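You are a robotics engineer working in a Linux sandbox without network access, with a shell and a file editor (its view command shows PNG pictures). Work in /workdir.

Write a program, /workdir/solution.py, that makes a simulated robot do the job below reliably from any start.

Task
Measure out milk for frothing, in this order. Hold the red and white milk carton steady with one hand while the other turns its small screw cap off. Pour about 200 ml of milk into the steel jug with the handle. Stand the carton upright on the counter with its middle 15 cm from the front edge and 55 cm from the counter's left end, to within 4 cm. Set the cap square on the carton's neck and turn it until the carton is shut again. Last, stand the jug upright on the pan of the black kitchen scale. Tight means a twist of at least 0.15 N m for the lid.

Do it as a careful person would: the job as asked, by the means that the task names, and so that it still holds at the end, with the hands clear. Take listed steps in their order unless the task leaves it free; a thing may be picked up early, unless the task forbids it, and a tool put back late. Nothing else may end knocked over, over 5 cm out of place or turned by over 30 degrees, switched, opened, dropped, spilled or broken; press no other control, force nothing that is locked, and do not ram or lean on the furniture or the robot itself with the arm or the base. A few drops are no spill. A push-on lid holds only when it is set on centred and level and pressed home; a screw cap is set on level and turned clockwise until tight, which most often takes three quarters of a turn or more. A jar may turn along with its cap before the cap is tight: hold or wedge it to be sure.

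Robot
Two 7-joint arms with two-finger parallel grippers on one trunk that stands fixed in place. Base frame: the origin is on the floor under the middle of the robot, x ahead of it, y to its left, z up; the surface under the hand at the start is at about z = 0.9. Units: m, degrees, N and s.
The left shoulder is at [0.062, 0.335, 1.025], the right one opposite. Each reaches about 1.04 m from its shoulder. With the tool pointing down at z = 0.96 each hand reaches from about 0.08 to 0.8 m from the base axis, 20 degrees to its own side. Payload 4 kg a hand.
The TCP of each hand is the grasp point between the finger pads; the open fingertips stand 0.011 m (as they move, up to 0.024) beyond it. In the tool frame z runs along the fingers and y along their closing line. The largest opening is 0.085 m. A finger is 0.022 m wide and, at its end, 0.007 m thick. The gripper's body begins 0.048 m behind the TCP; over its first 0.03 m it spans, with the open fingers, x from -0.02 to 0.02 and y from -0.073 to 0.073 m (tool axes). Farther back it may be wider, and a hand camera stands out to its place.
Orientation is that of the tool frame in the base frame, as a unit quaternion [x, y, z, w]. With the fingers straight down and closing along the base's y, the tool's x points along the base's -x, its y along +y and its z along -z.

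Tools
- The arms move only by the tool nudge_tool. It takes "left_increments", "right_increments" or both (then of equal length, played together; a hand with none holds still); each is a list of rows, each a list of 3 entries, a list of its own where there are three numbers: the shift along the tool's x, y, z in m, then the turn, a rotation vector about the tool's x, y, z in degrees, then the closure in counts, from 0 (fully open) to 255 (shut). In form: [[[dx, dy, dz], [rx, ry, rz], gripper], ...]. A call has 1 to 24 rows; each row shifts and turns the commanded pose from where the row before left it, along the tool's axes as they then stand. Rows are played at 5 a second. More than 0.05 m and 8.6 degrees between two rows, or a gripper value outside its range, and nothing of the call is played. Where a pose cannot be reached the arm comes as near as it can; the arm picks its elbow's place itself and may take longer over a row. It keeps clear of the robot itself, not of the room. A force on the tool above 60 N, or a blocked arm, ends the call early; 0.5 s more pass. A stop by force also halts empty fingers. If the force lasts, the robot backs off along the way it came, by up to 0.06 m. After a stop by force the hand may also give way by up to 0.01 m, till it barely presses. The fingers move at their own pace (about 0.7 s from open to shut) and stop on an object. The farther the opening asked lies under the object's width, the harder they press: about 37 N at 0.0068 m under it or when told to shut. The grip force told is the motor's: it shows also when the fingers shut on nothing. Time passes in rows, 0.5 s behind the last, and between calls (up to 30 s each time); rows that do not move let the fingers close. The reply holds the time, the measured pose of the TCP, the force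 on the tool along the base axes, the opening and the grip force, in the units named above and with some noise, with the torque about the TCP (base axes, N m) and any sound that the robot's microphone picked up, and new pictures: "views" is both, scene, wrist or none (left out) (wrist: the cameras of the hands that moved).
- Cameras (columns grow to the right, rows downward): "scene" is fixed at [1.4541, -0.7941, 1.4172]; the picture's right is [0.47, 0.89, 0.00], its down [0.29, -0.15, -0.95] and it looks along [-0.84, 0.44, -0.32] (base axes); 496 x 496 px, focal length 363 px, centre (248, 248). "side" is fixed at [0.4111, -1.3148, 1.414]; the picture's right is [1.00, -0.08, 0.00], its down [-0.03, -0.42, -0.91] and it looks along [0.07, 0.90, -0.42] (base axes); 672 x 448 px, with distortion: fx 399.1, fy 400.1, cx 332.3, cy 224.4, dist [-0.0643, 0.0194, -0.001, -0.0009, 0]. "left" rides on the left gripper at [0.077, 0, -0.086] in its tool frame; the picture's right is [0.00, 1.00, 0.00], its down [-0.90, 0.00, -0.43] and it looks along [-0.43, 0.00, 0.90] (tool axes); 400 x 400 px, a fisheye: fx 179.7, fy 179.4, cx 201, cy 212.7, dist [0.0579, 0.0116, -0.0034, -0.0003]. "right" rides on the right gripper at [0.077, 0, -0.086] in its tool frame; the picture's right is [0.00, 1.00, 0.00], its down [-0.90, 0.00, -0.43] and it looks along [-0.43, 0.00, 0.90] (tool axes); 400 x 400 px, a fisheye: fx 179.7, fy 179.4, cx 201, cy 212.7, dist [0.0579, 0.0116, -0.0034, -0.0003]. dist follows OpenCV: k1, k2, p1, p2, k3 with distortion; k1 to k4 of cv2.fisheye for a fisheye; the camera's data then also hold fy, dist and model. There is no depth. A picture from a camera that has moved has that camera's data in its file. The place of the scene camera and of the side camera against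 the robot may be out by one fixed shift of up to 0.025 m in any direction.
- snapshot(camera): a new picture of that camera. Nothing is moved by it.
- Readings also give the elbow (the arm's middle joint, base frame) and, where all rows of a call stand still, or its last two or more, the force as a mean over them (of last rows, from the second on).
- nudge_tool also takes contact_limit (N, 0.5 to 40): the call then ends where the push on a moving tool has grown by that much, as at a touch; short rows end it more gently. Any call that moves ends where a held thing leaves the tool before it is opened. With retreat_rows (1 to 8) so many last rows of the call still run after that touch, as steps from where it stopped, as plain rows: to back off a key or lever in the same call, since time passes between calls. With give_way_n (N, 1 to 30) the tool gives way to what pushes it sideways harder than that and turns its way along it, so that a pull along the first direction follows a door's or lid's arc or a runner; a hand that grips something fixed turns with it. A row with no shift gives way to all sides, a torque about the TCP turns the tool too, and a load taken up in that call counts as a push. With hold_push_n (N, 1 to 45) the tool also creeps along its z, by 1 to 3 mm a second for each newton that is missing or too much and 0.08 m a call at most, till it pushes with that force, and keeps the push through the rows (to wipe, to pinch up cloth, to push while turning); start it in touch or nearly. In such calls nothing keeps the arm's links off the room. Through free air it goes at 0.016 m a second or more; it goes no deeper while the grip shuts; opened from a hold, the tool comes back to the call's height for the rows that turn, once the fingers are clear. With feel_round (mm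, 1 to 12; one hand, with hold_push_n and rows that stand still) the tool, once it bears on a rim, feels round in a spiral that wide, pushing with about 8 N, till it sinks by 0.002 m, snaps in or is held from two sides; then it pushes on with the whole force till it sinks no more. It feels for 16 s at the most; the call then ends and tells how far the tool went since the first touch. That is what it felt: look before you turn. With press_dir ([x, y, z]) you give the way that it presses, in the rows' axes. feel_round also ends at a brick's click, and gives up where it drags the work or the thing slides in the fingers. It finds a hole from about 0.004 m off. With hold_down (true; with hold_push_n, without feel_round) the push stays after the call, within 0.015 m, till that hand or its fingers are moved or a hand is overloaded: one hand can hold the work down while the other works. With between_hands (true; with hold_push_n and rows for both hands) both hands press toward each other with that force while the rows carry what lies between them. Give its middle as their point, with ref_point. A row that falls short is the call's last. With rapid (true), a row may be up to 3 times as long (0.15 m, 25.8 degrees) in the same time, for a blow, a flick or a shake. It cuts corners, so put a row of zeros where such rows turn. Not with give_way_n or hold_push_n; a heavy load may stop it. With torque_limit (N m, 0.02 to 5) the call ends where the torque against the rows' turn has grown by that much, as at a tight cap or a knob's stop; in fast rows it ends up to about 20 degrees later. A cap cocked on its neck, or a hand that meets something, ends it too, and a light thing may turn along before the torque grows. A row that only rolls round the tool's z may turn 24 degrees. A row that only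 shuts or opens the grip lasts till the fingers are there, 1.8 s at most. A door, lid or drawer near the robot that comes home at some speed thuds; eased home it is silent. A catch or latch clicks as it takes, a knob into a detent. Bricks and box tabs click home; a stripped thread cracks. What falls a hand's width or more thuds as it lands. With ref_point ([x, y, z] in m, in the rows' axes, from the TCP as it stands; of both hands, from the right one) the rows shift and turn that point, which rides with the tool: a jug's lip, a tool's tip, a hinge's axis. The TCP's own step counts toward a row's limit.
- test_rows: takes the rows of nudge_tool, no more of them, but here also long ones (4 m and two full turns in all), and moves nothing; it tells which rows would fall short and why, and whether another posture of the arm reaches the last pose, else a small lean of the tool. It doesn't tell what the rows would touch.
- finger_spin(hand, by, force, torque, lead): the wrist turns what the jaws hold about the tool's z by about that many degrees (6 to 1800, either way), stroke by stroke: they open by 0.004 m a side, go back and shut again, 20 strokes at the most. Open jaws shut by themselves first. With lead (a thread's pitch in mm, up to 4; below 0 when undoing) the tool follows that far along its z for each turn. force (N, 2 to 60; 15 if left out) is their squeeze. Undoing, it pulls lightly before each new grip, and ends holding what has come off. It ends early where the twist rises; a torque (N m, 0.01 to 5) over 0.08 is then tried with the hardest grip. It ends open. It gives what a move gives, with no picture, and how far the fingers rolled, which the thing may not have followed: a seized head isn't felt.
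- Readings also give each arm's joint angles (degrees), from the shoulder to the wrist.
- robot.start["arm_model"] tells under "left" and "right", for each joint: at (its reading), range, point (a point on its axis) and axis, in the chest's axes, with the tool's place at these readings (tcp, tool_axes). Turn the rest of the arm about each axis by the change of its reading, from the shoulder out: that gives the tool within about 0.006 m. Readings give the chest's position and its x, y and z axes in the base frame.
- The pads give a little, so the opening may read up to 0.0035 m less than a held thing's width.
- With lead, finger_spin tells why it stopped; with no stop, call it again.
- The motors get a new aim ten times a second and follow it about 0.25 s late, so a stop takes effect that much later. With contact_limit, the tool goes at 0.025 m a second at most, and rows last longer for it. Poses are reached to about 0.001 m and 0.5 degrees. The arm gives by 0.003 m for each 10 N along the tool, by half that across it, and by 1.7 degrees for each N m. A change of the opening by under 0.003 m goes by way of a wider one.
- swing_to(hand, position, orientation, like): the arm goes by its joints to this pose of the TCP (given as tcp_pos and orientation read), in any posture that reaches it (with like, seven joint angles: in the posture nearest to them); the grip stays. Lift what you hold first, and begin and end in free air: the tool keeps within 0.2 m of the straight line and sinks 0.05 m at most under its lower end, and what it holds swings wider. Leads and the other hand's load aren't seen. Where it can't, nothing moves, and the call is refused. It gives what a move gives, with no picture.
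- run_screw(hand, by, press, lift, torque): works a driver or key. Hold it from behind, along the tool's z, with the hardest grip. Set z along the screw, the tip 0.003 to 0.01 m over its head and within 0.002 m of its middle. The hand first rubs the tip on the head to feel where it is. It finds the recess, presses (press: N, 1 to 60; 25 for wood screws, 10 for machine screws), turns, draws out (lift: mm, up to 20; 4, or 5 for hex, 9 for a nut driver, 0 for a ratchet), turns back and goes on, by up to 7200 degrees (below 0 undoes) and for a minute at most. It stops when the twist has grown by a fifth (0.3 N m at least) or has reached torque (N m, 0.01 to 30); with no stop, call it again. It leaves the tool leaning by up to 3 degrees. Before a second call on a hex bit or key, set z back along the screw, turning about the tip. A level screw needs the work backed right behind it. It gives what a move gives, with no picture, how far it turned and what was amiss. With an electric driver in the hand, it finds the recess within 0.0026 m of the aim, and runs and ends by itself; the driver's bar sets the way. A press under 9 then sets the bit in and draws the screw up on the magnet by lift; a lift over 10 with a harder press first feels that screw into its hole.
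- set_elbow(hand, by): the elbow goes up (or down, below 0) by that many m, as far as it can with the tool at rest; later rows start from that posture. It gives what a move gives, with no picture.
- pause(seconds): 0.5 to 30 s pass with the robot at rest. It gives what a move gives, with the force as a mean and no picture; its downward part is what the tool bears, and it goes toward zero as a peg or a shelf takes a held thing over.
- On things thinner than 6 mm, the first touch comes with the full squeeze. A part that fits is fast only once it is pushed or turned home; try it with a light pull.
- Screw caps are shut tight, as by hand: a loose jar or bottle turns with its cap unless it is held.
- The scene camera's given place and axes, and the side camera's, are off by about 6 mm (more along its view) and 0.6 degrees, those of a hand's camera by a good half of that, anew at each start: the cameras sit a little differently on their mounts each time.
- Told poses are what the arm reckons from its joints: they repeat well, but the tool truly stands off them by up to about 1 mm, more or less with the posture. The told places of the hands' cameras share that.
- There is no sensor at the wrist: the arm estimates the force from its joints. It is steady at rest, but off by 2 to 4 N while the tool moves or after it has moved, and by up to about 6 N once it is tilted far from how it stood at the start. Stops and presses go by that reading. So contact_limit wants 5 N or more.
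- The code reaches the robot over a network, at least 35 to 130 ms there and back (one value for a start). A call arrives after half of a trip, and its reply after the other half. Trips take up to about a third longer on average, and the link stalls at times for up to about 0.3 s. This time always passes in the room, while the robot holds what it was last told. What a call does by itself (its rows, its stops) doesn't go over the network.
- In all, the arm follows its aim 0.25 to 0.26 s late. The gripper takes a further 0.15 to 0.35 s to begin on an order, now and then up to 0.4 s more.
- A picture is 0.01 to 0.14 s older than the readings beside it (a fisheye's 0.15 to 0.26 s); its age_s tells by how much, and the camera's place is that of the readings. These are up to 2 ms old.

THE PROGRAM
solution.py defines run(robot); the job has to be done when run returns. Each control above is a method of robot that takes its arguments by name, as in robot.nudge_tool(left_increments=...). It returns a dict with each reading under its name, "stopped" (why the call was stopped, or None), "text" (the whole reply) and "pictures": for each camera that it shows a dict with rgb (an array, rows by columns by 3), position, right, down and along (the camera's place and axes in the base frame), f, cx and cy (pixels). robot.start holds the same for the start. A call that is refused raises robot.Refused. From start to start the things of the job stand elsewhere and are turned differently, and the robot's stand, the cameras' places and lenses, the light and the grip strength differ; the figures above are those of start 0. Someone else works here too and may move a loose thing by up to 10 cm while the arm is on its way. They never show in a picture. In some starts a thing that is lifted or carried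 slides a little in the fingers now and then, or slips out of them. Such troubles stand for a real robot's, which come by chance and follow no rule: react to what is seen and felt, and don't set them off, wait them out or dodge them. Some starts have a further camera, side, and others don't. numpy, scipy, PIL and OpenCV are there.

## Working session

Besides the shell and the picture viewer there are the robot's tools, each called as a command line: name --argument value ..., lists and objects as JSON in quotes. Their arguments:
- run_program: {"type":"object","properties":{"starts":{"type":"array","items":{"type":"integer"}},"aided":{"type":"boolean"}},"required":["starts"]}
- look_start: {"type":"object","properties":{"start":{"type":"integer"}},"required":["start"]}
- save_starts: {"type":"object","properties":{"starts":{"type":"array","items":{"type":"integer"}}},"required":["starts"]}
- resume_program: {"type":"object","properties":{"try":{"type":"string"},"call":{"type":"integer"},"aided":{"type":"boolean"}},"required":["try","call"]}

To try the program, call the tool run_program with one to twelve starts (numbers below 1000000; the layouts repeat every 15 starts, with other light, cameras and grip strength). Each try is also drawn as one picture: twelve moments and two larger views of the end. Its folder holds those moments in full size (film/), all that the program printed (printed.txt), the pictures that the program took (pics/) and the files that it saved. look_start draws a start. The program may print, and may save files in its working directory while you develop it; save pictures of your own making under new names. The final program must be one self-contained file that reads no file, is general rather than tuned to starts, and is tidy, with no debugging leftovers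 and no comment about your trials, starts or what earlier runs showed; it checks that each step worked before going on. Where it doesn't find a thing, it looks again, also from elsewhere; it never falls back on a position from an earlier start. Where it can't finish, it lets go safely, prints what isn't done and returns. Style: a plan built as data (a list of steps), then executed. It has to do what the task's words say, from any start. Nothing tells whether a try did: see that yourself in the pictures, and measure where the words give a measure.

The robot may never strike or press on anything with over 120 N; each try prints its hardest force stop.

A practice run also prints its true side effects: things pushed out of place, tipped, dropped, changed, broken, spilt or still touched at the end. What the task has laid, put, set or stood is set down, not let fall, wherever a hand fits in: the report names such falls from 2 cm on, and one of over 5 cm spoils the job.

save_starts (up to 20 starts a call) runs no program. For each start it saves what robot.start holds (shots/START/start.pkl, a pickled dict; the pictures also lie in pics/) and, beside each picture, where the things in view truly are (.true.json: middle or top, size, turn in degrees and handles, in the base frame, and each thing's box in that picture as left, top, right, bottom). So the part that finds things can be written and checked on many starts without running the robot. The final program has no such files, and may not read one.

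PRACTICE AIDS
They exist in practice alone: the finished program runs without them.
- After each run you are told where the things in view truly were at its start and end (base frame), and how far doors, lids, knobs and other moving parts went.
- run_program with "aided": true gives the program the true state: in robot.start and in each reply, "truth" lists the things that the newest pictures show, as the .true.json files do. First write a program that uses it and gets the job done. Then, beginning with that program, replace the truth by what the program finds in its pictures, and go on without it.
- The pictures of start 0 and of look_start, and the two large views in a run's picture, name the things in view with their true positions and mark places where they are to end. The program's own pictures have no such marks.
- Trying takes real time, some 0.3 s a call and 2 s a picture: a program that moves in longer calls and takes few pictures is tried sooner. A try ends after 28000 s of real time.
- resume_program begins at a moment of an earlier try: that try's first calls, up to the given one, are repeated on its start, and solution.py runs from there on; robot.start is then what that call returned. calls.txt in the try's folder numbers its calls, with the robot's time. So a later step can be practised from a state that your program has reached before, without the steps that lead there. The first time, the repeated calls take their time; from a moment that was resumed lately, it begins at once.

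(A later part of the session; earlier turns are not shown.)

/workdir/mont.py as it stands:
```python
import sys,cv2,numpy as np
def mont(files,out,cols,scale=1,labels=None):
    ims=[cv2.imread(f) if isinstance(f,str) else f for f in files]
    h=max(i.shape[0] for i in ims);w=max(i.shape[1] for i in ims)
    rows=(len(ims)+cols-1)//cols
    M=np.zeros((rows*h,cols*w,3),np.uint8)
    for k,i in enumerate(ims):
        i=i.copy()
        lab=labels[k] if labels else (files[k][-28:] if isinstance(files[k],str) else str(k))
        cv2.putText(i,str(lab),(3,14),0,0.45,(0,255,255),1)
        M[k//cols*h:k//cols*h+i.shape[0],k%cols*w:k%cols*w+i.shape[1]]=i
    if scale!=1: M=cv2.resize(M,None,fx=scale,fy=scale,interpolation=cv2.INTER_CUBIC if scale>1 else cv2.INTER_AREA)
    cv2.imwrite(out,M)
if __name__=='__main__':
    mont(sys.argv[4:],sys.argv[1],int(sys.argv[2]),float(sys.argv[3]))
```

run_program --starts '[38,39,40,41,42,43,44,45,46,47,48,49]'

```text
start 38: the program ran to its end; ended at 359 s after 172 calls; force stops 0; side effects: none; picture: runs/026_start38/film.png
truly, at the start (base frame, m): milk carton middle [0.505, -0.27, 1.016], turned 12.0 degrees; steel milk jug middle [0.515, 0.148, 0.955], turned 27.0 degrees; counter front strip top [0.48, -0.3, 0.9], turned -90.0 degrees; kitchen scale pan top [0.768, 0.192, 0.918], turned -90.0 degrees; lid middle [0.505, -0.27, 1.131], turned 12.0 degrees; kitchen scale tare button middle [0.664, 0.137, 0.919], slid to -0.0 (shut 0.0, open 0.002)
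truly, at the end (base frame, m): milk carton middle [0.507, -0.202, 1.016], turned 45.0 degrees; steel milk jug middle [0.771, 0.2, 0.973], turned 61.0 degrees; counter front strip top [0.48, -0.3, 0.9], turned -90.0 degrees; kitchen scale pan top [0.768, 0.192, 0.918], turned -90.0 degrees; lid middle [0.507, -0.202, 1.131], turned -42.0 degrees; ice cube middle [0.706, -0.604, 0.996], turned 28.0 degrees; pump switch middle [0.704, -0.446, 0.948], turned to 90.0 degrees (shut 0.0, open 90.0)
truly, parts that move: kitchen scale tare button slides from 0 (shut) to 2 (open) mm: -0 at the start, -0 to -0 on the way, -0 at the end; left tray key slides from 0 (shut) to 2 (open) mm: -0 at the start, -0 to -0 on the way, -0 at the end; middle tray key slides from 0 (shut) to 2 (open) mm: -0 at the start, -0 to -0 on the way, -0 at the end; right tray key slides from 0 (shut) to 2 (open) mm: -0 at the start, -0 to -0 on the way, -0 at the end; ice key slides from 0 (shut) to 2 (open) mm: -0 at the start, -0 to -0 on the way, -0 at the end; pump switch turns from 0 (shut) to 90 (open) degrees: 90 at the start, 90 to 90 on the way, 90 at the end; cold water key slides from 0 (shut) to 2 (open) mm: -0 at the start, -0 to -0 on the way, -0 at the end; hot tap key slides from 0 (shut) to 2 (open) mm: -0 at the start, -0 to -0 on the way, -0 at the end
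The jug holds about 208 ml.
The job is done.

start 39: the program ran to its end; ended at 354 s after 171 calls; force stops 0; side effects: none; picture: runs/026_start39/film.png
truly, at the start (base frame, m): milk carton middle [0.496, -0.271, 1.016], turned -2.0 degrees; steel milk jug middle [0.453, -0.008, 0.955], turned -24.0 degrees; counter front strip top [0.48, -0.3, 0.9], turned -90.0 degrees; kitchen scale pan top [0.768, 0.26, 0.918], turned -90.0 degrees; lid middle [0.496, -0.271, 1.131], turned -2.0 degrees
truly, at the end (base frame, m): milk carton middle [0.502, -0.198, 1.016], turned -45.0 degrees; steel milk jug middle [0.772, 0.272, 0.973], turned 60.0 degrees; counter front strip top [0.48, -0.3, 0.9], turned -90.0 degrees; kitchen scale pan top [0.768, 0.26, 0.918], turned -90.0 degrees; lid middle [0.502, -0.198, 1.131], turned -134.0 degrees; pump switch middle [0.704, -0.446, 0.948], turned to 90.0 degrees (shut 0.0, open 90.0)
truly, parts that move: left tray key slides from 0 (shut) to 2 (open) mm: -0 at the start, -0 to -0 on the way, -0 at the end; middle tray key slides from 0 (shut) to 2 (open) mm: -0 at the start, -0 to -0 on the way, -0 at the end; right tray key slides from 0 (shut) to 2 (open) mm: -0 at the start, -0 to -0 on the way, -0 at the end; ice key slides from 0 (shut) to 2 (open) mm: -0 at the start, -0 to -0 on the way, -0 at the end; pump switch turns from 0 (shut) to 90 (open) degrees: 90 at the start, 90 to 90 on the way, 90 at the end; cold water key slides from 0 (shut) to 2 (open) mm: -0 at the start, -0 to -0 on the way, -0 at the end; hot tap key slides from 0 (shut) to 2 (open) mm: -0 at the start, -0 to -0 on the way, -0 at the end; soda key slides from 0 (shut) to 2 (open) mm: -0 at the start, -0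 to -0 on the way, -0 at the end
The jug holds about 204 ml.
The job is done.

start 40: the program ran to its end; ended at 349 s after 173 calls; force stops 0; side effects: none; picture: runs/026_start40/film.png
truly, at the start (base frame, m): milk carton middle [0.489, -0.304, 1.016], turned 17.0 degrees; steel milk jug middle [0.43, 0.056, 0.955], turned -103.0 degrees; counter front strip top [0.48, -0.4, 0.9], turned -90.0 degrees; kitchen scale pan top [0.768, 0.145, 0.918], turned -90.0 degrees; lid middle [0.489, -0.304, 1.131], turned 17.0 degrees; kitchen scale tare button middle [0.664, 0.09, 0.919], slid to -0.0 (shut 0.0, open 0.002)
truly, at the end (base frame, m): milk carton middle [0.502, -0.301, 1.016], turned 46.0 degrees; steel milk jug middle [0.774, 0.155, 0.973], turned 61.0 degrees; counter front strip top [0.48, -0.4, 0.9], turned -90.0 degrees; kitchen scale pan top [0.768, 0.145, 0.918], turned -90.0 degrees; lid middle [0.502, -0.301, 1.131], turned -44.0 degrees; pump switch middle [0.704, -0.546, 0.948], turned to 90.0 degrees (shut 0.0, open 90.0); right tray key middle [0.705, -0.502, 0.942], slid to -0.0 (shut 0.0, open 0.002); middle tray key middle [0.705, -0.458, 0.942], slid to -0.0 (shut 0.0, open 0.002)
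truly, parts that move: kitchen scale tare button slides from 0 (shut) to 2 (open) mm: -0 at the start, -0 to -0 on the way, -0 at the end; left tray key slides from 0 (shut) to 2 (open) mm: -0 at the start, -0 to -0 on the way, -0 at the end; middle tray key slides from 0 (shut) to 2 (open) mm: -0 at the start, -0 to -0 on the way, -0 at the end; ice key slides from 0 (shut) to 2 (open) mm: -0 at the start, -0 to -0 on the way, -0 at the end; right tray key slides from 0 (shut) to 2 (open) mm: -0 at the start, -0 to -0 on the way, -0 at the end; cold water key slides from 0 (shut) to 2 (open) mm: -0 at the start, -0 to -0 on the way, -0 at the end; pump switch turns from 0 (shut) to 90 (open) degrees: 90 at the start, 90 to 90 on the way, 90 at the end; hot tap key slides from 0 (shut) to 2 (open) mm: -0 at the start, -0 to -0 on the way, -0 at the end
The jug holds about 216 ml.
The job is done.

start 41: the program ran to its end; ended at 344 s after 171 calls; force stops 0; side effects: none; picture: runs/026_start41/film.png
truly, at the start (base frame, m): milk carton middle [0.522, -0.202, 1.016], turned 86.0 degrees; steel milk jug middle [0.423, -0.002, 0.955], turned 122.0 degrees; counter front strip top [0.48, -0.35, 0.9], turned -90.0 degrees; kitchen scale pan top [0.748, 0.18, 0.918], turned -90.0 degrees; lid middle [0.522, -0.202, 1.131], turned 86.0 degrees
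truly, at the end (base frame, m): milk carton middle [0.507, -0.25, 1.016], turned 45.0 degrees; steel milk jug middle [0.751, 0.189, 0.973], turned 61.0 degrees; counter front strip top [0.48, -0.35, 0.9], turned -90.0 degrees; kitchen scale pan top [0.748, 0.18, 0.918], turned -90.0 degrees; lid middle [0.507, -0.25, 1.131], turned -42.0 degrees; pump switch middle [0.704, -0.496, 0.948], turned to 90.0 degrees (shut 0.0, open 90.0); right tray key middle [0.705, -0.452, 0.942], slid to -0.0 (shut 0.0, open 0.002)
truly, parts that move: left tray key slides from 0 (shut) to 2 (open) mm: -0 at the start, -0 to -0 on the way, -0 at the end; kitchen scale tare button slides from 0 (shut) to 2 (open) mm: -0 at the start, -0 to -0 on the way, -0 at the end; middle tray key slides from 0 (shut) to 2 (open) mm: -0 at the start, -0 to -0 on the way, -0 at the end; ice key slides from 0 (shut) to 2 (open) mm: -0 at the start, -0 to -0 on the way, -0 at the end; cold water key slides from 0 (shut) to 2 (open) mm: -0 at the start, -0 to -0 on the way, -0 at the end; right tray key slides from 0 (shut) to 2 (open) mm: -0 at the start, -0 to -0 on the way, -0 at the end; pump switch turns from 0 (shut) to 90 (open) degrees: 90 at the start, 90 to 90 on the way, 90 at the end; hot tap key slides from 0 (shut) to 2 (open) mm: -0 at the start, -0 to -0 on the way, -0 at the end
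The jug holds about 208 ml.
The job is done.

start 42: the program ran to its end; ended at 352 s after 171 calls; force stops 0; side effects: none; picture: runs/026_start42/film.png
truly, at the start (base frame, m): milk carton middle [0.581, -0.285, 1.016], turned 45.0 degrees; steel milk jug middle [0.574, 0.092, 0.955], turned 86.0 degrees; counter front strip top [0.53, -0.35, 0.9], turned -90.0 degrees; kitchen scale pan top [0.841, 0.18, 0.918], turned -90.0 degrees; lid middle [0.581, -0.285, 1.131], turned 45.0 degrees
truly, at the end (base frame, m): milk carton middle [0.547, -0.247, 1.016], turned 45.0 degrees; steel milk jug middle [0.839, 0.19, 0.973], turned 61.0 degrees; counter front strip top [0.53, -0.35, 0.9], turned -90.0 degrees; kitchen scale pan top [0.841, 0.18, 0.918], turned -90.0 degrees; lid middle [0.547, -0.247, 1.131], turned -42.0 degrees
truly, parts that move: left tray key slides from 0 (shut) to 2 (open) mm: -0 at the start, -0 to -0 on the way, -0 at the end; middle tray key slides from 0 (shut) to 2 (open) mm: -0 at the start, -0 to -0 on the way, -0 at the end; ice key slides from 0 (shut) to 2 (open) mm: -0 at the start, -0 to -0 on the way, -0 at the end; right tray key slides from 0 (shut) to 2 (open) mm: -0 at the start, -0 to -0 on the way, -0 at the end; cold water key slides from 0 (shut) to 2 (open) mm: -0 at the start, -0 to -0 on the way, -0 at the end; pump switch turns from 0 (shut) to 90 (open) degrees: 90 at the start, 90 to 90 on the way, 90 at the end; hot tap key slides from 0 (shut) to 2 (open) mm: -0 at the start, -0 to -0 on the way, -0 at the end; soda key slides from 0 (shut) to 2 (open) mm: -0 at the start, -0 to -0 on the way, -0 at the end
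The jug holds about 200 ml.
The job is done.

start 43: the program ran to its end; ended at 343 s after 173 calls; force stops 0; side effects: none; picture: runs/026_start43/film.png
truly, at the start (base frame, m): milk carton middle [0.582, -0.4, 1.016], turned -112.0 degrees; steel milk jug middle [0.479, -0.001, 0.955], turned -21.0 degrees; counter front strip top [0.53, -0.4, 0.9], turned -90.0 degrees; kitchen scale pan top [0.818, 0.096, 0.918], turned -90.0 degrees; lid middle [0.582, -0.4, 1.131], turned -112.0 degrees
truly, at the end (base frame, m): milk carton middle [0.557, -0.299, 1.016], turned -135.0 degrees; steel milk jug middle [0.819, 0.107, 0.973], turned 60.0 degrees; counter front strip top [0.53, -0.4, 0.9], turned -90.0 degrees; kitchen scale pan top [0.818, 0.096, 0.918], turned -90.0 degrees; lid middle [0.557, -0.299, 1.131], turned 136.0 degrees
truly, parts that move: left tray key slides from 0 (shut) to 2 (open) mm: -0 at the start, -0 to -0 on the way, -0 at the end; middle tray key slides from 0 (shut) to 2 (open) mm: -0 at the start, -0 to -0 on the way, -0 at the end; right tray key slides from 0 (shut) to 2 (open) mm: -0 at the start, -0 to -0 on the way, -0 at the end; pump switch turns from 0 (shut) to 90 (open) degrees: 90 at the start, 90 to 90 on the way, 90 at the end; ice key slides from 0 (shut) to 2 (open) mm: -0 at the start, -0 to -0 on the way, -0 at the end; cold water key slides from 0 (shut) to 2 (open) mm: -0 at the start, -0 to -0 on the way, -0 at the end; hot tap key slides from 0 (shut) to 2 (open) mm: -0 at the start, -0 to -0 on the way, -0 at the end; soda key slides from 0 (shut) to 2 (open) mm: -0 at the start, -0 to -0 on the way, -0 at the end
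The jug holds about 200 ml.
The job is done.

start 44: the program ran to its end; ended at 565 s after 286 calls; force stops 0; side effects: none; picture: runs/026_start44/film.png
truly, at the start (base frame, m): milk carton middle [0.545, -0.42, 1.016], turned -49.0 degrees; steel milk jug middle [0.522, 0.028, 0.955], turned 146.0 degrees; counter front strip top [0.53, -0.4, 0.9], turned -90.0 degrees; kitchen scale pan top [0.818, 0.146, 0.918], turned -90.0 degrees; lid middle [0.545, -0.42, 1.131], turned -49.0 degrees
truly, at the end (base frame, m): milk carton middle [0.555, -0.3, 1.016], turned -45.0 degrees; steel milk jug middle [0.817, 0.157, 0.973], turned 65.0 degrees; counter front strip top [0.53, -0.4, 0.9], turned -90.0 degrees; kitchen scale pan top [0.818, 0.146, 0.918], turned -90.0 degrees; lid middle [0.555, -0.3, 1.131], turned -139.0 degrees
truly, parts that move: left tray key slides from 0 (shut) to 2 (open) mm: -0 at the start, -0 to -0 on the way, -0 at the end; middle tray key slides from 0 (shut) to 2 (open) mm: -0 at the start, -0 to -0 on the way, -0 at the end; right tray key slides from 0 (shut) to 2 (open) mm: -0 at the start, -0 to -0 on the way, -0 at the end; pump switch turns from 0 (shut) to 90 (open) degrees: 90 at the start, 90 to 90 on the way, 90 at the end; ice key slides from 0 (shut) to 2 (open) mm: -0 at the start, -0 to -0 on the way, -0 at the end; cold water key slides from 0 (shut) to 2 (open) mm: -0 at the start, -0 to -0 on the way, -0 at the end; hot tap key slides from 0 (shut) to 2 (open) mm: -0 at the start, -0 to -0 on the way, -0 at the end; soda key slides from 0 (shut) to 2 (open) mm: -0 at the start, -0 to -0 on the way, -0 at the end
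While trying to pour the milk into the jug: the carton has shifted in the fingers
While trying to pour the milk into the jug: the carton has shifted in the fingers
While trying to stand the carton at its place: the carton has shifted in the fingers
The jug holds about 200 ml.
The job is done.

start 45: the program ran to its end; ended at 679 s after 404 calls; force stops 7, the hardest at 93 N; side effects: none; picture: runs/026_start45/film.png
truly, at the start (base frame, m): milk carton middle [0.505, -0.229, 1.016], turned 162.0 degrees; steel milk jug middle [0.495, 0.219, 0.955], turned -141.0 degrees; counter front strip top [0.48, -0.3, 0.9], turned -90.0 degrees; kitchen scale pan top [0.768, 0.26, 0.918], turned -90.0 degrees; lid middle [0.505, -0.229, 1.131], turned 162.0 degrees
truly, at the end (base frame, m): milk carton middle [0.51, -0.192, 1.016], turned 135.0 degrees; steel milk jug middle [0.536, 0.042, 0.955], turned 45.0 degrees; counter front strip top [0.48, -0.3, 0.9], turned -90.0 degrees; kitchen scale pan top [0.768, 0.26, 0.918], turned -90.0 degrees; lid middle [0.491, -0.289, 0.905], turned -40.0 degrees; ice cube middle [0.706, -0.604, 0.996], turned 28.0 degrees; pump switch middle [0.704, -0.446, 0.948], turned to 90.0 degrees (shut 0.0, open 90.0)
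truly, parts that move: left tray key slides from 0 (shut) to 2 (open) mm: -0 at the start, -0 to -0 on the way, -0 at the end; middle tray key slides from 0 (shut) to 2 (open) mm: -0 at the start, -0 to -0 on the way, -0 at the end; ice key slides from 0 (shut) to 2 (open) mm: -0 at the start, -0 to -0 on the way, -0 at the end; right tray key slides from 0 (shut) to 2 (open) mm: -0 at the start, -0 to -0 on the way, -0 at the end; cold water key slides from 0 (shut) to 2 (open) mm: -0 at the start, -0 to -0 on the way, -0 at the end; pump switch turns from 0 (shut) to 90 (open) degrees: 90 at the start, 90 to 90 on the way, 90 at the end; hot tap key slides from 0 (shut) to 2 (open) mm: -0 at the start, -0 to -0 on the way, -0 at the end; soda key slides from 0 (shut) to 2 (open) mm: -0 at the start, -0 to -0 on the way, -0 at the end
While trying to pour the milk into the jug: the carton has shifted in the fingers
The jug holds about 203 ml.
While trying to screw the cap on tight: the right hand was held up: stopped in row 19 (right hand): the held thing left the tool; the commanded pose is now the measured one
While trying to screw the cap on tight: the right hand was held up: stopped in row 6 (right hand): the force on the tool passed its limit at 93 N (the readings are from after the stop) (hand on the other arm); the commanded pose is now the measured one
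While trying to screw the cap on tight: the right hand was held up: stopped in row 6 (right hand): the force on the tool passed its limit at 71 N (the readings are from after the stop) (hand on the other arm); the commanded pose is now the measured one
While trying to screw the cap on tight: the right hand was held up: stopped in row 6 (right hand): the force on the tool passed its limit at 68 N (the readings are from after the stop) (hand on the other arm); the commanded pose is now the measured one
While trying to screw the cap on tight: the right hand was held up: stopped in row 6 (right hand): the force on the tool passed its limit at 64 N (the readings are from after the stop) (hand on the other arm); the commanded pose is now the measured one
While trying to screw the cap on tight: the right hand was held up: stopped in row 6 (right hand): the force on the tool passed its limit at 79 N (the readings are from after the stop) (hand on the other arm); the commanded pose is now the measured one
While trying to screw the cap on tight: the right hand was held up: stopped in row 6 (right hand): the force on the tool passed its limit at 66 N (the readings are from after the stop) (hand on the other arm); the commanded pose is now the measured one
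While trying to screw the cap on tight: the right hand was held up: stopped in row 6 (right hand): the force on the tool passed its limit at 69 N (the readings are from after the stop) (hand on the other arm); the commanded pose is now the measured one
Not done: screw the cap on tight; leave the carton standing; stand the jug on the scale; back away from the scale; see the carton still at its place; take the hands clear

start 46: the program ran to its end; ended at 421 s after 217 calls; force stops 0; side effects: none; picture: runs/026_start46/film.png
truly, at the start (base frame, m): milk carton middle [0.521, -0.415, 1.016], turned -138.0 degrees; steel milk jug middle [0.509, 0.088, 0.955], turned 109.0 degrees; counter front strip top [0.48, -0.4, 0.9], turned -90.0 degrees; kitchen scale pan top [0.768, 0.099, 0.918], turned -90.0 degrees; lid middle [0.521, -0.415, 1.131], turned -138.0 degrees; kitchen scale tare button middle [0.664, 0.044, 0.919], slid to -0.0 (shut 0.0, open 0.002)
truly, at the end (base frame, m): milk carton middle [0.505, -0.308, 1.016], turned -135.0 degrees; steel milk jug middle [0.772, 0.106, 0.973], turned 61.0 degrees; counter front strip top [0.48, -0.4, 0.9], turned -90.0 degrees; kitchen scale pan top [0.768, 0.099, 0.918], turned -90.0 degrees; lid middle [0.505, -0.308, 1.131], turned 139.0 degrees; pump switch middle [0.704, -0.546, 0.948], turned to 90.0 degrees (shut 0.0, open 90.0); right tray key middle [0.705, -0.502, 0.942], slid to -0.0 (shut 0.0, open 0.002); middle tray key middle [0.705, -0.458, 0.942], slid to -0.0 (shut 0.0, open 0.002)
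truly, parts that move: kitchen scale tare button slides from 0 (shut) to 2 (open) mm: -0 at the start, -0 to -0 on the way, -0 at the end; left tray key slides from 0 (shut) to 2 (open) mm: -0 at the start, -0 to -0 on the way, -0 at the end; middle tray key slides from 0 (shut) to 2 (open) mm: -0 at the start, -0 to -0 on the way, -0 at the end; right tray key slides from 0 (shut) to 2 (open) mm: -0 at the start, -0 to -0 on the way, -0 at the end; pump switch turns from 0 (shut) to 90 (open) degrees: 90 at the start, 90 to 90 on the way, 90 at the end; ice key slides from 0 (shut) to 2 (open) mm: -0 at the start, -0 to -0 on the way, -0 at the end; cold water key slides from 0 (shut) to 2 (open) mm: -0 at the start, -0 to -0 on the way, -0 at the end; hot tap key slides from 0 (shut) to 2 (open) mm: -0 at the start, -0 to -0 on the way, -0 at the end
While trying to pour the milk into the jug: the carton has shifted in the fingers
The jug holds about 199 ml.
The job is done.

start 47: the program ran to its end; ended at 338 s after 172 calls; force stops 0; side effects: none; picture: runs/026_start47/film.png
truly, at the start (base frame, m): milk carton middle [0.514, -0.305, 1.016], turned -112.0 degrees; steel milk jug middle [0.411, -0.071, 0.955], turned 102.0 degrees; counter front strip top [0.48, -0.35, 0.9], turned -90.0 degrees; kitchen scale pan top [0.768, 0.151, 0.918], turned -90.0 degrees; lid middle [0.514, -0.305, 1.131], turned -112.0 degrees; kitchen scale tare button middle [0.664, 0.096, 0.919], slid to -0.0 (shut 0.0, open 0.002); cup lid middle [0.67, -0.029, 0.906], turned -75.0 degrees
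truly, at the end (base frame, m): milk carton middle [0.505, -0.26, 1.016], turned -135.0 degrees; steel milk jug middle [0.772, 0.158, 0.973], turned 60.0 degrees; counter front strip top [0.48, -0.35, 0.9], turned -90.0 degrees; kitchen scale pan top [0.768, 0.151, 0.918], turned -90.0 degrees; lid middle [0.505, -0.26, 1.131], turned 135.0 degrees; pump switch middle [0.704, -0.496, 0.948], turned to 90.0 degrees (shut 0.0, open 90.0); ice cube middle [0.706, -0.654, 0.996], turned 28.0 degrees; right tray key middle [0.705, -0.452, 0.942], slid to -0.0 (shut 0.0, open 0.002)
truly, parts that move: kitchen scale tare button slides from 0 (shut) to 2 (open) mm: -0 at the start, -0 to -0 on the way, -0 at the end; left tray key slides from 0 (shut) to 2 (open) mm: -0 at the start, -0 to -0 on the way, -0 at the end; middle tray key slides from 0 (shut) to 2 (open) mm: -0 at the start, -0 to -0 on the way, -0 at the end; right tray key slides from 0 (shut) to 2 (open) mm: -0 at the start, -0 to -0 on the way, -0 at the end; ice key slides from 0 (shut) to 2 (open) mm: -0 at the start, -0 to -0 on the way, -0 at the end; cold water key slides from 0 (shut) to 2 (open) mm: -0 at the start, -0 to -0 on the way, -0 at the end; pump switch turns from 0 (shut) to 90 (open) degrees: 90 at the start, 90 to 90 on the way, 90 at the end; hot tap key slides from 0 (shut) to 2 (open) mm: -0 at the start, -0 to -0 on the way, -0 at the end
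The jug holds about 206 ml.
The job is done.

start 48: the program ran to its end; ended at 349 s after 172 calls; force stops 0; side effects: none; picture: runs/026_start48/film.png
truly, at the start (base frame, m): milk carton middle [0.531, -0.274, 1.016], turned -18.0 degrees; steel milk jug middle [0.477, -0.004, 0.955], turned -42.0 degrees; counter front strip top [0.48, -0.4, 0.9], turned -90.0 degrees; kitchen scale pan top [0.768, 0.104, 0.918], turned -90.0 degrees; lid middle [0.531, -0.274, 1.131], turned -18.0 degrees; kitchen scale tare button middle [0.664, 0.049, 0.919], slid to -0.0 (shut 0.0, open 0.002)
truly, at the end (base frame, m): milk carton middle [0.503, -0.301, 1.016], turned -45.0 degrees; steel milk jug middle [0.768, 0.113, 0.973], turned 63.0 degrees; counter front strip top [0.48, -0.4, 0.9], turned -90.0 degrees; kitchen scale pan top [0.768, 0.104, 0.918], turned -90.0 degrees; lid middle [0.503, -0.301, 1.131], turned -139.0 degrees; pump switch middle [0.704, -0.546, 0.948], turned to 90.0 degrees (shut 0.0, open 90.0); right tray key middle [0.705, -0.502, 0.942], slid to -0.0 (shut 0.0, open 0.002); middle tray key middle [0.705, -0.458, 0.942], slid to -0.0 (shut 0.0, open 0.002)
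truly, parts that move: kitchen scale tare button slides from 0 (shut) to 2 (open) mm: -0 at the start, -0 to -0 on the way, -0 at the end; left tray key slides from 0 (shut) to 2 (open) mm: -0 at the start, -0 to -0 on the way, -0 at the end; middle tray key slides from 0 (shut) to 2 (open) mm: -0 at the start, -0 to -0 on the way, -0 at the end; ice key slides from 0 (shut) to 2 (open) mm: -0 at the start, -0 to -0 on the way, -0 at the end; right tray key slides from 0 (shut) to 2 (open) mm: -0 at the start, -0 to -0 on the way, -0 at the end; cold water key slides from 0 (shut) to 2 (open) mm: -0 at the start, -0 to -0 on the way, -0 at the end; pump switch turns from 0 (shut) to 90 (open) degrees: 90 at the start, 90 to 90 on the way, 90 at the end; hot tap key slides from 0 (shut) to 2 (open) mm: -0 at the start, -0 to -0 on the way, -0 at the end
The jug holds about 207 ml.
The job is done.

start 49: the program ran to its end; ended at 414 s after 216 calls; force stops 0; side effects: none; picture: runs/026_start49/film.png
truly, at the start (base frame, m): milk carton middle [0.553, -0.309, 1.016], turned 172.0 degrees; steel milk jug middle [0.498, 0.0, 0.955], turned 83.0 degrees; counter front strip top [0.53, -0.4, 0.9], turned -90.0 degrees; kitchen scale pan top [0.818, 0.098, 0.918], turned -90.0 degrees; lid middle [0.553, -0.309, 1.131], turned 172.0 degrees
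truly, at the end (base frame, m): milk carton middle [0.549, -0.298, 1.016], turned 135.0 degrees; steel milk jug middle [0.82, 0.106, 0.973], turned 60.0 degrees; counter front strip top [0.53, -0.4, 0.9], turned -90.0 degrees; kitchen scale pan top [0.818, 0.098, 0.918], turned -90.0 degrees; lid middle [0.549, -0.298, 1.131], turned 45.0 degrees
truly, parts that move: left tray key slides from 0 (shut) to 2 (open) mm: -0 at the start, -0 to -0 on the way, -0 at the end; middle tray key slides from 0 (shut) to 2 (open) mm: -0 at the start, -0 to -0 on the way, -0 at the end; ice key slides from 0 (shut) to 2 (open) mm: -0 at the start, -0 to -0 on the way, -0 at the end; right tray key slides from 0 (shut) to 2 (open) mm: -0 at the start, -0 to -0 on the way, -0 at the end; cold water key slides from 0 (shut) to 2 (open) mm: -0 at the start, -0 to -0 on the way, -0 at the end; pump switch turns from 0 (shut) to 90 (open) degrees: 90 at the start, 90 to 90 on the way, 90 at the end; hot tap key slides from 0 (shut) to 2 (open) mm: -0 at the start, -0 to -0 on the way, -0 at the end; kitchen scale tare button slides from 0 (shut) to 2 (open) mm: -0 at the start, -0 to -0 on the way, -0 at the end
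While trying to pour the milk into the jug: the carton has shifted in the fingers
The jug holds about 203 ml.
The job is done.
```

```bash
cd /workdir; python3 t34.py 'runs/026*' > /dev/null; cut -c1-170 runs/026_start45/calls.txt | sed -n '160,262p'
```

```text
160 294.8 s nudge_tool
161 299.2 s nudge_tool
162 299.2 s snapshot
163 301.6 s nudge_tool
164 301.6 s snapshot
165 304.0 s nudge_tool
166 304.1 s snapshot
167 307.0 s nudge_tool
168 308.6 s nudge_tool
169 309.3 s nudge_tool
170 310.1 s nudge_tool
171 311.7 s nudge_tool
172 311.7 s snapshot
173 315.7 s nudge_tool
174 315.8 s snapshot
175 319.1 s nudge_tool
176 319.2 s snapshot
177 322.5 s nudge_tool
178 322.6 s snapshot
179 326.0 s nudge_tool
180 326.0 s snapshot
181 327.3 s nudge_tool
182 328.8 s nudge_tool
183 330.5 s nudge_tool
184 334.6 s nudge_tool
185 334.7 s snapshot
186 335.9 s nudge_tool
187 337.5 s nudge_tool
188 339.2 s nudge_tool
189 339.9 s nudge_tool
190 342.5 s nudge_tool
191 343.2 s nudge_tool
192 344.4 s nudge_tool
193 345.7 s nudge_tool
194 354.9 s swing_to
195 357.6 s nudge_tool
196 357.6 s snapshot
197 358.4 s nudge_tool
198 358.4 s snapshot
199 367.9 s swing_to
200 368.0 s snapshot
201 369.5 s nudge_tool
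202 369.5 s snapshot
203 372.7 s nudge_tool
204 374.4 s nudge_tool
205 374.4 s snapshot
206 374.5 s snapshot
207 375.9 s nudge_tool
208 375.9 s snapshot
209 376.7 s nudge_tool
210 376.7 s snapshot
211 376.8 s snapshot
212 377.6 s nudge_tool
213 377.6 s snapshot
214 379.5 s nudge_tool
215 379.5 s snapshot
216 380.7 s nudge_tool
217 382.3 s nudge_tool
218 383.0 s nudge_tool
219 386.0 s nudge_tool
220 388.7 s nudge_tool
221 389.4 s nudge_tool
222 390.6 s nudge_tool
223 391.9 s nudge_tool
224 401.1 s swing_to
225 403.8 s nudge_tool
226 403.8 s snapshot
227 404.7 s nudge_tool
228 404.8 s snapshot
229 414.3 s swing_to
230 414.4 s snapshot
231 415.7 s nudge_tool
232 415.7 s snapshot
233 418.9 s nudge_tool
234 420.8 s nudge_tool
235 420.8 s snapshot
236 420.8 s snapshot
237 422.1 s nudge_tool
238 422.1 s snapshot
239 422.9 s nudge_tool
240 422.9 s snapshot
241 423.0 s snapshot
242 423.8 s nudge_tool
243 423.8 s snapshot
244 425.7 s nudge_tool
245 425.7 s snapshot
246 427.0 s nudge_tool
247 428.1 s nudge_tool
248 428.9 s nudge_tool
249 431.8 s nudge_tool
250 434.6 s nudge_tool
251 435.3 s nudge_tool
252 436.6 s nudge_tool
253 437.9 s nudge_tool
254 447.1 s swing_to
255 449.6 s nudge_tool
256 449.7 s snapshot
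257 450.4 s nudge_tool
258 450.5 s snapshot
259 460.0 s swing_to
260 460.1 s snapshot
261 461.4 s nudge_tool
262 461.4 s snapshot
```

View /workdir/runs/026_start45/film.png

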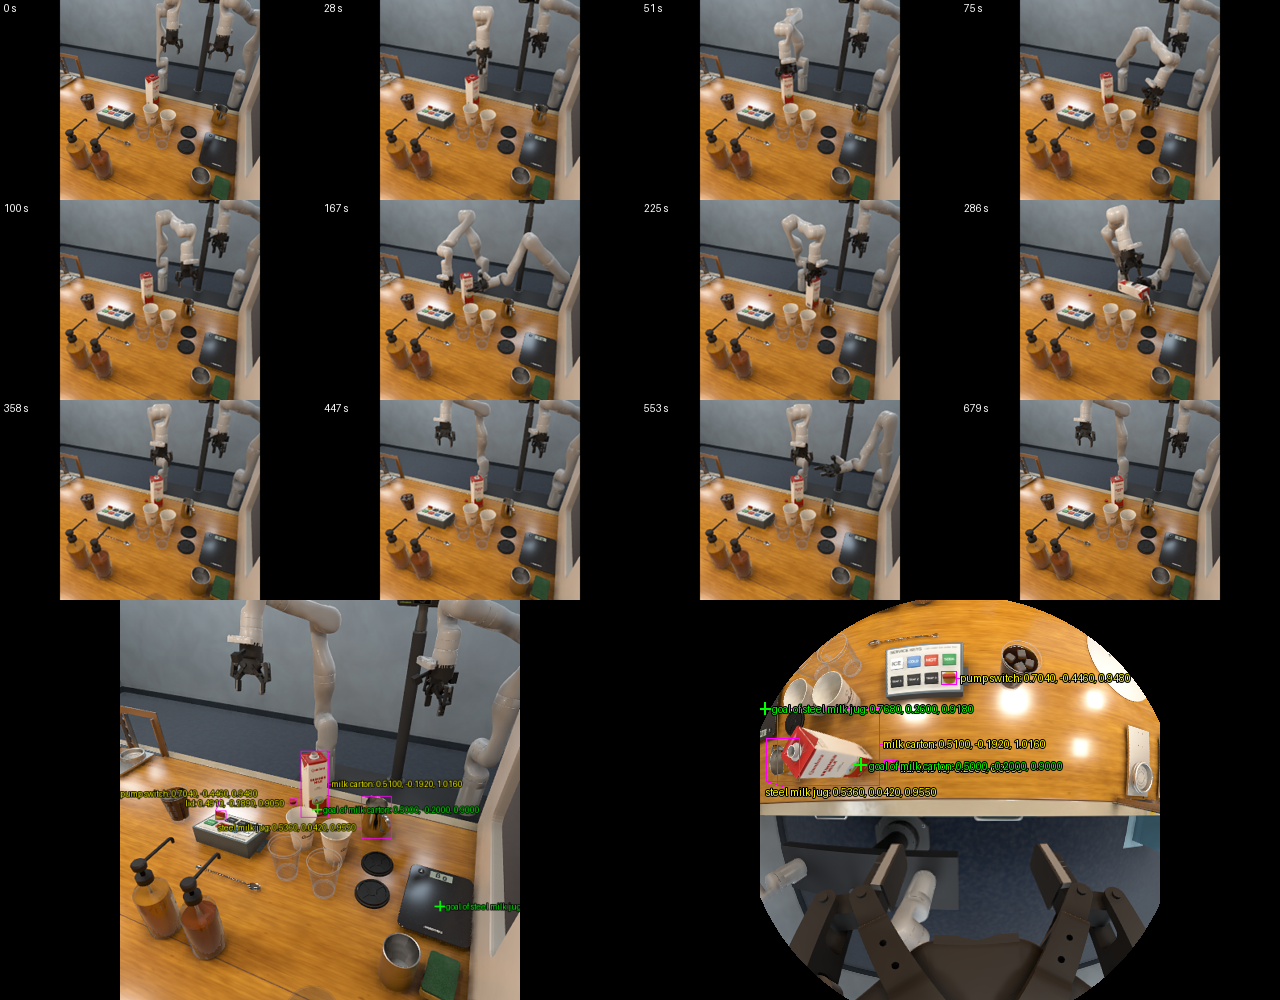

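View /workdir/v/a.png

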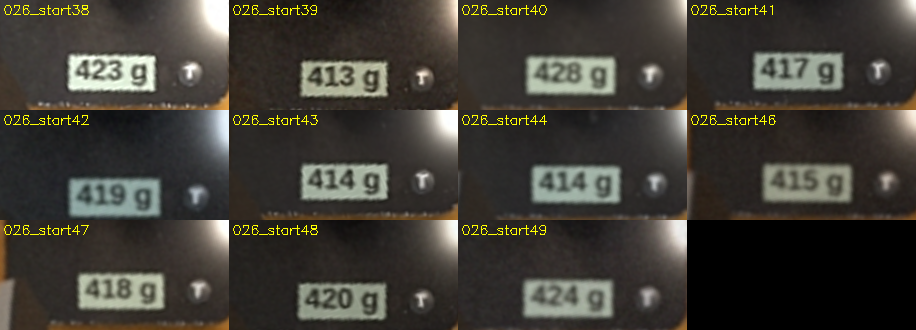

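```bash
cd /workdir; ls runs/026_start45/pics | grep png | sort -n | tr '\n' ' ' | cut -c1-1500; python3 - <<'E'
import glob,json,cv2,numpy as np
from mont import mont
F=sorted(glob.glob('runs/026_start45/pics/*_right.png'),key=lambda f:int(f.split('/')[-1].split('_')[0]))
F=[f for f in F if 176<=int(f.split('/')[-1].split('_')[0])<=216]
print()
for f in F: print(f[-13:],np.round(json.load(open(f[:-4]+'.json'))['position'],3))
F=[f for f in F if int(f.split('/')[-1].split('_')[0]) in (178,180,185,213,215,196)]
mont([cv2.imread(f) for f in F],'v/a.png',3,1,[f[-13:] for f in F])
E
```

```text
000_left.png 000_right.png 000_scene.png 000_side.png 006_right.png 008_right.png 011_right.png 013_right.png 015_right.png 018_right.png 021_right.png 023_right.png 026_right.png 037_right.png 040_right.png 042_right.png 044_right.png 060_right.png 062_right.png 075_right.png 077_right.png 080_right.png 082_right.png 086_left.png 088_right.png 089_right.png 101_right.png 104_right.png 106_left.png 108_left.png 110_left.png 111_right.png 114_left.png 116_left.png 131_right.png 133_right.png 149_right.png 151_right.png 153_right.png 156_right.png 158_right.png 161_left.png 163_right.png 165_left.png 168_left.png 170_left.png 171_right.png 173_left.png 174_right.png 176_left.png 177_right.png 179_left.png 180_right.png 182_left.png 184_left.png 187_left.png 191_left.png 194_left.png 196_left.png 202_left.png 204_right.png 207_right.png 209_right.png 211_right.png 216_left.png 229_right.png 231_right.png 233_right.png 235_right.png 238_left.png 239_left.png 241_right.png 244_right.png 245_right.png 247_right.png 249_left.png 261_right.png 263_right.png 265_right.png 267_right.png 270_left.png 271_left.png 273_right.png 276_right.png 277_right.png 279_right.png 281_left.png 293_right.png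 295_right.png 297_right.png 299_right.png 302_left.png 303_left.png 305_right.png 307_right.png 308_right.png 310_right.png 313_left.png 324_right.png 327_right.png 329_right.png 331_right.png 334_left.png 335_left.png 337_right.png 339_right.png 340_right.png 342_right.png 344_left.png 356_right

177_right.png [ 0.626 -0.016  1.329]
180_right.png [ 0.626 -0.016  1.329]
204_right.png [ 0.501 -0.197  1.271]
207_right.png [ 0.448 -0.01   1.211]
209_right.png [ 0.503 -0.197  1.27 ]
211_right.png [ 0.47  -0.437  1.064]
```

View /workdir/v/a.png

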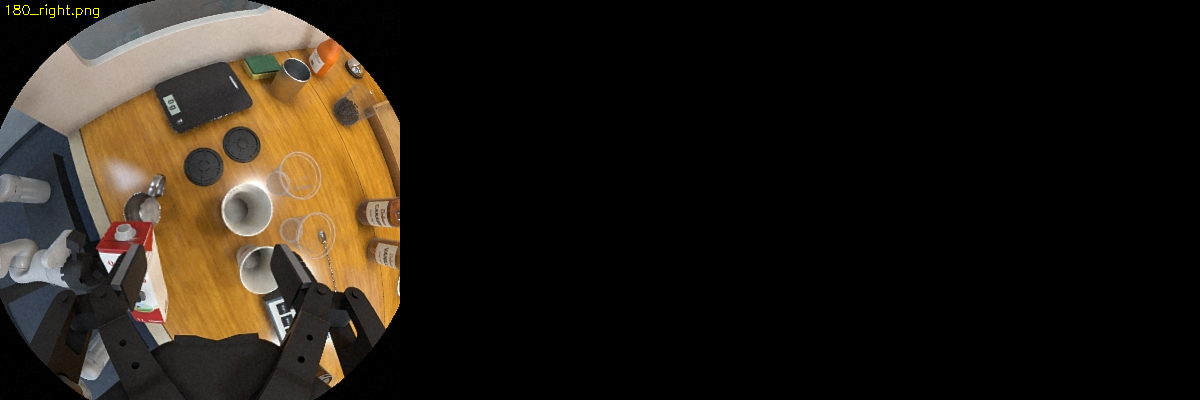

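```bash
cd /workdir; python3 - <<'E'
import glob,json,cv2,numpy as np
from mont import mont
F=sorted(glob.glob('runs/026_start45/pics/*_right.png'),key=lambda f:int(f.split('/')[-1].split('_')[0]))
F=[f for f in F if 209<=int(f.split('/')[-1].split('_')[0])<=280]
for f in F: print(f[-13:],np.round(json.load(open(f[:-4]+'.json'))['position'],3))
F=[f for f in F if int(f.split('/')[-1].split('_')[0]) in (209,211,229,245,247,279)]
mont([cv2.imread(f) for f in F],'v/a.png',3,1,[f[-13:] for f in F])
E
```

```text
209_right.png [ 0.503 -0.197  1.27 ]
211_right.png [ 0.47  -0.437  1.064]
229_right.png [ 0.503 -0.196  1.271]
231_right.png [ 0.502 -0.198  1.271]
233_right.png [ 0.502 -0.198  1.271]
235_right.png [ 0.502 -0.198  1.271]
241_right.png [ 0.503 -0.198  1.271]
244_right.png [ 0.503 -0.197  1.271]
245_right.png [ 0.503 -0.197  1.271]
247_right.png [ 0.501 -0.197  1.271]
261_right.png [ 0.504 -0.195  1.27 ]
263_right.png [ 0.502 -0.196  1.271]
265_right.png [ 0.502 -0.196  1.271]
267_right.png [ 0.502 -0.196  1.271]
273_right.png [ 0.502 -0.196  1.271]
276_right.png [ 0.503 -0.194  1.27 ]
277_right.png [ 0.503 -0.194  1.27 ]
279_right.png [ 0.503 -0.195  1.27 ]
```

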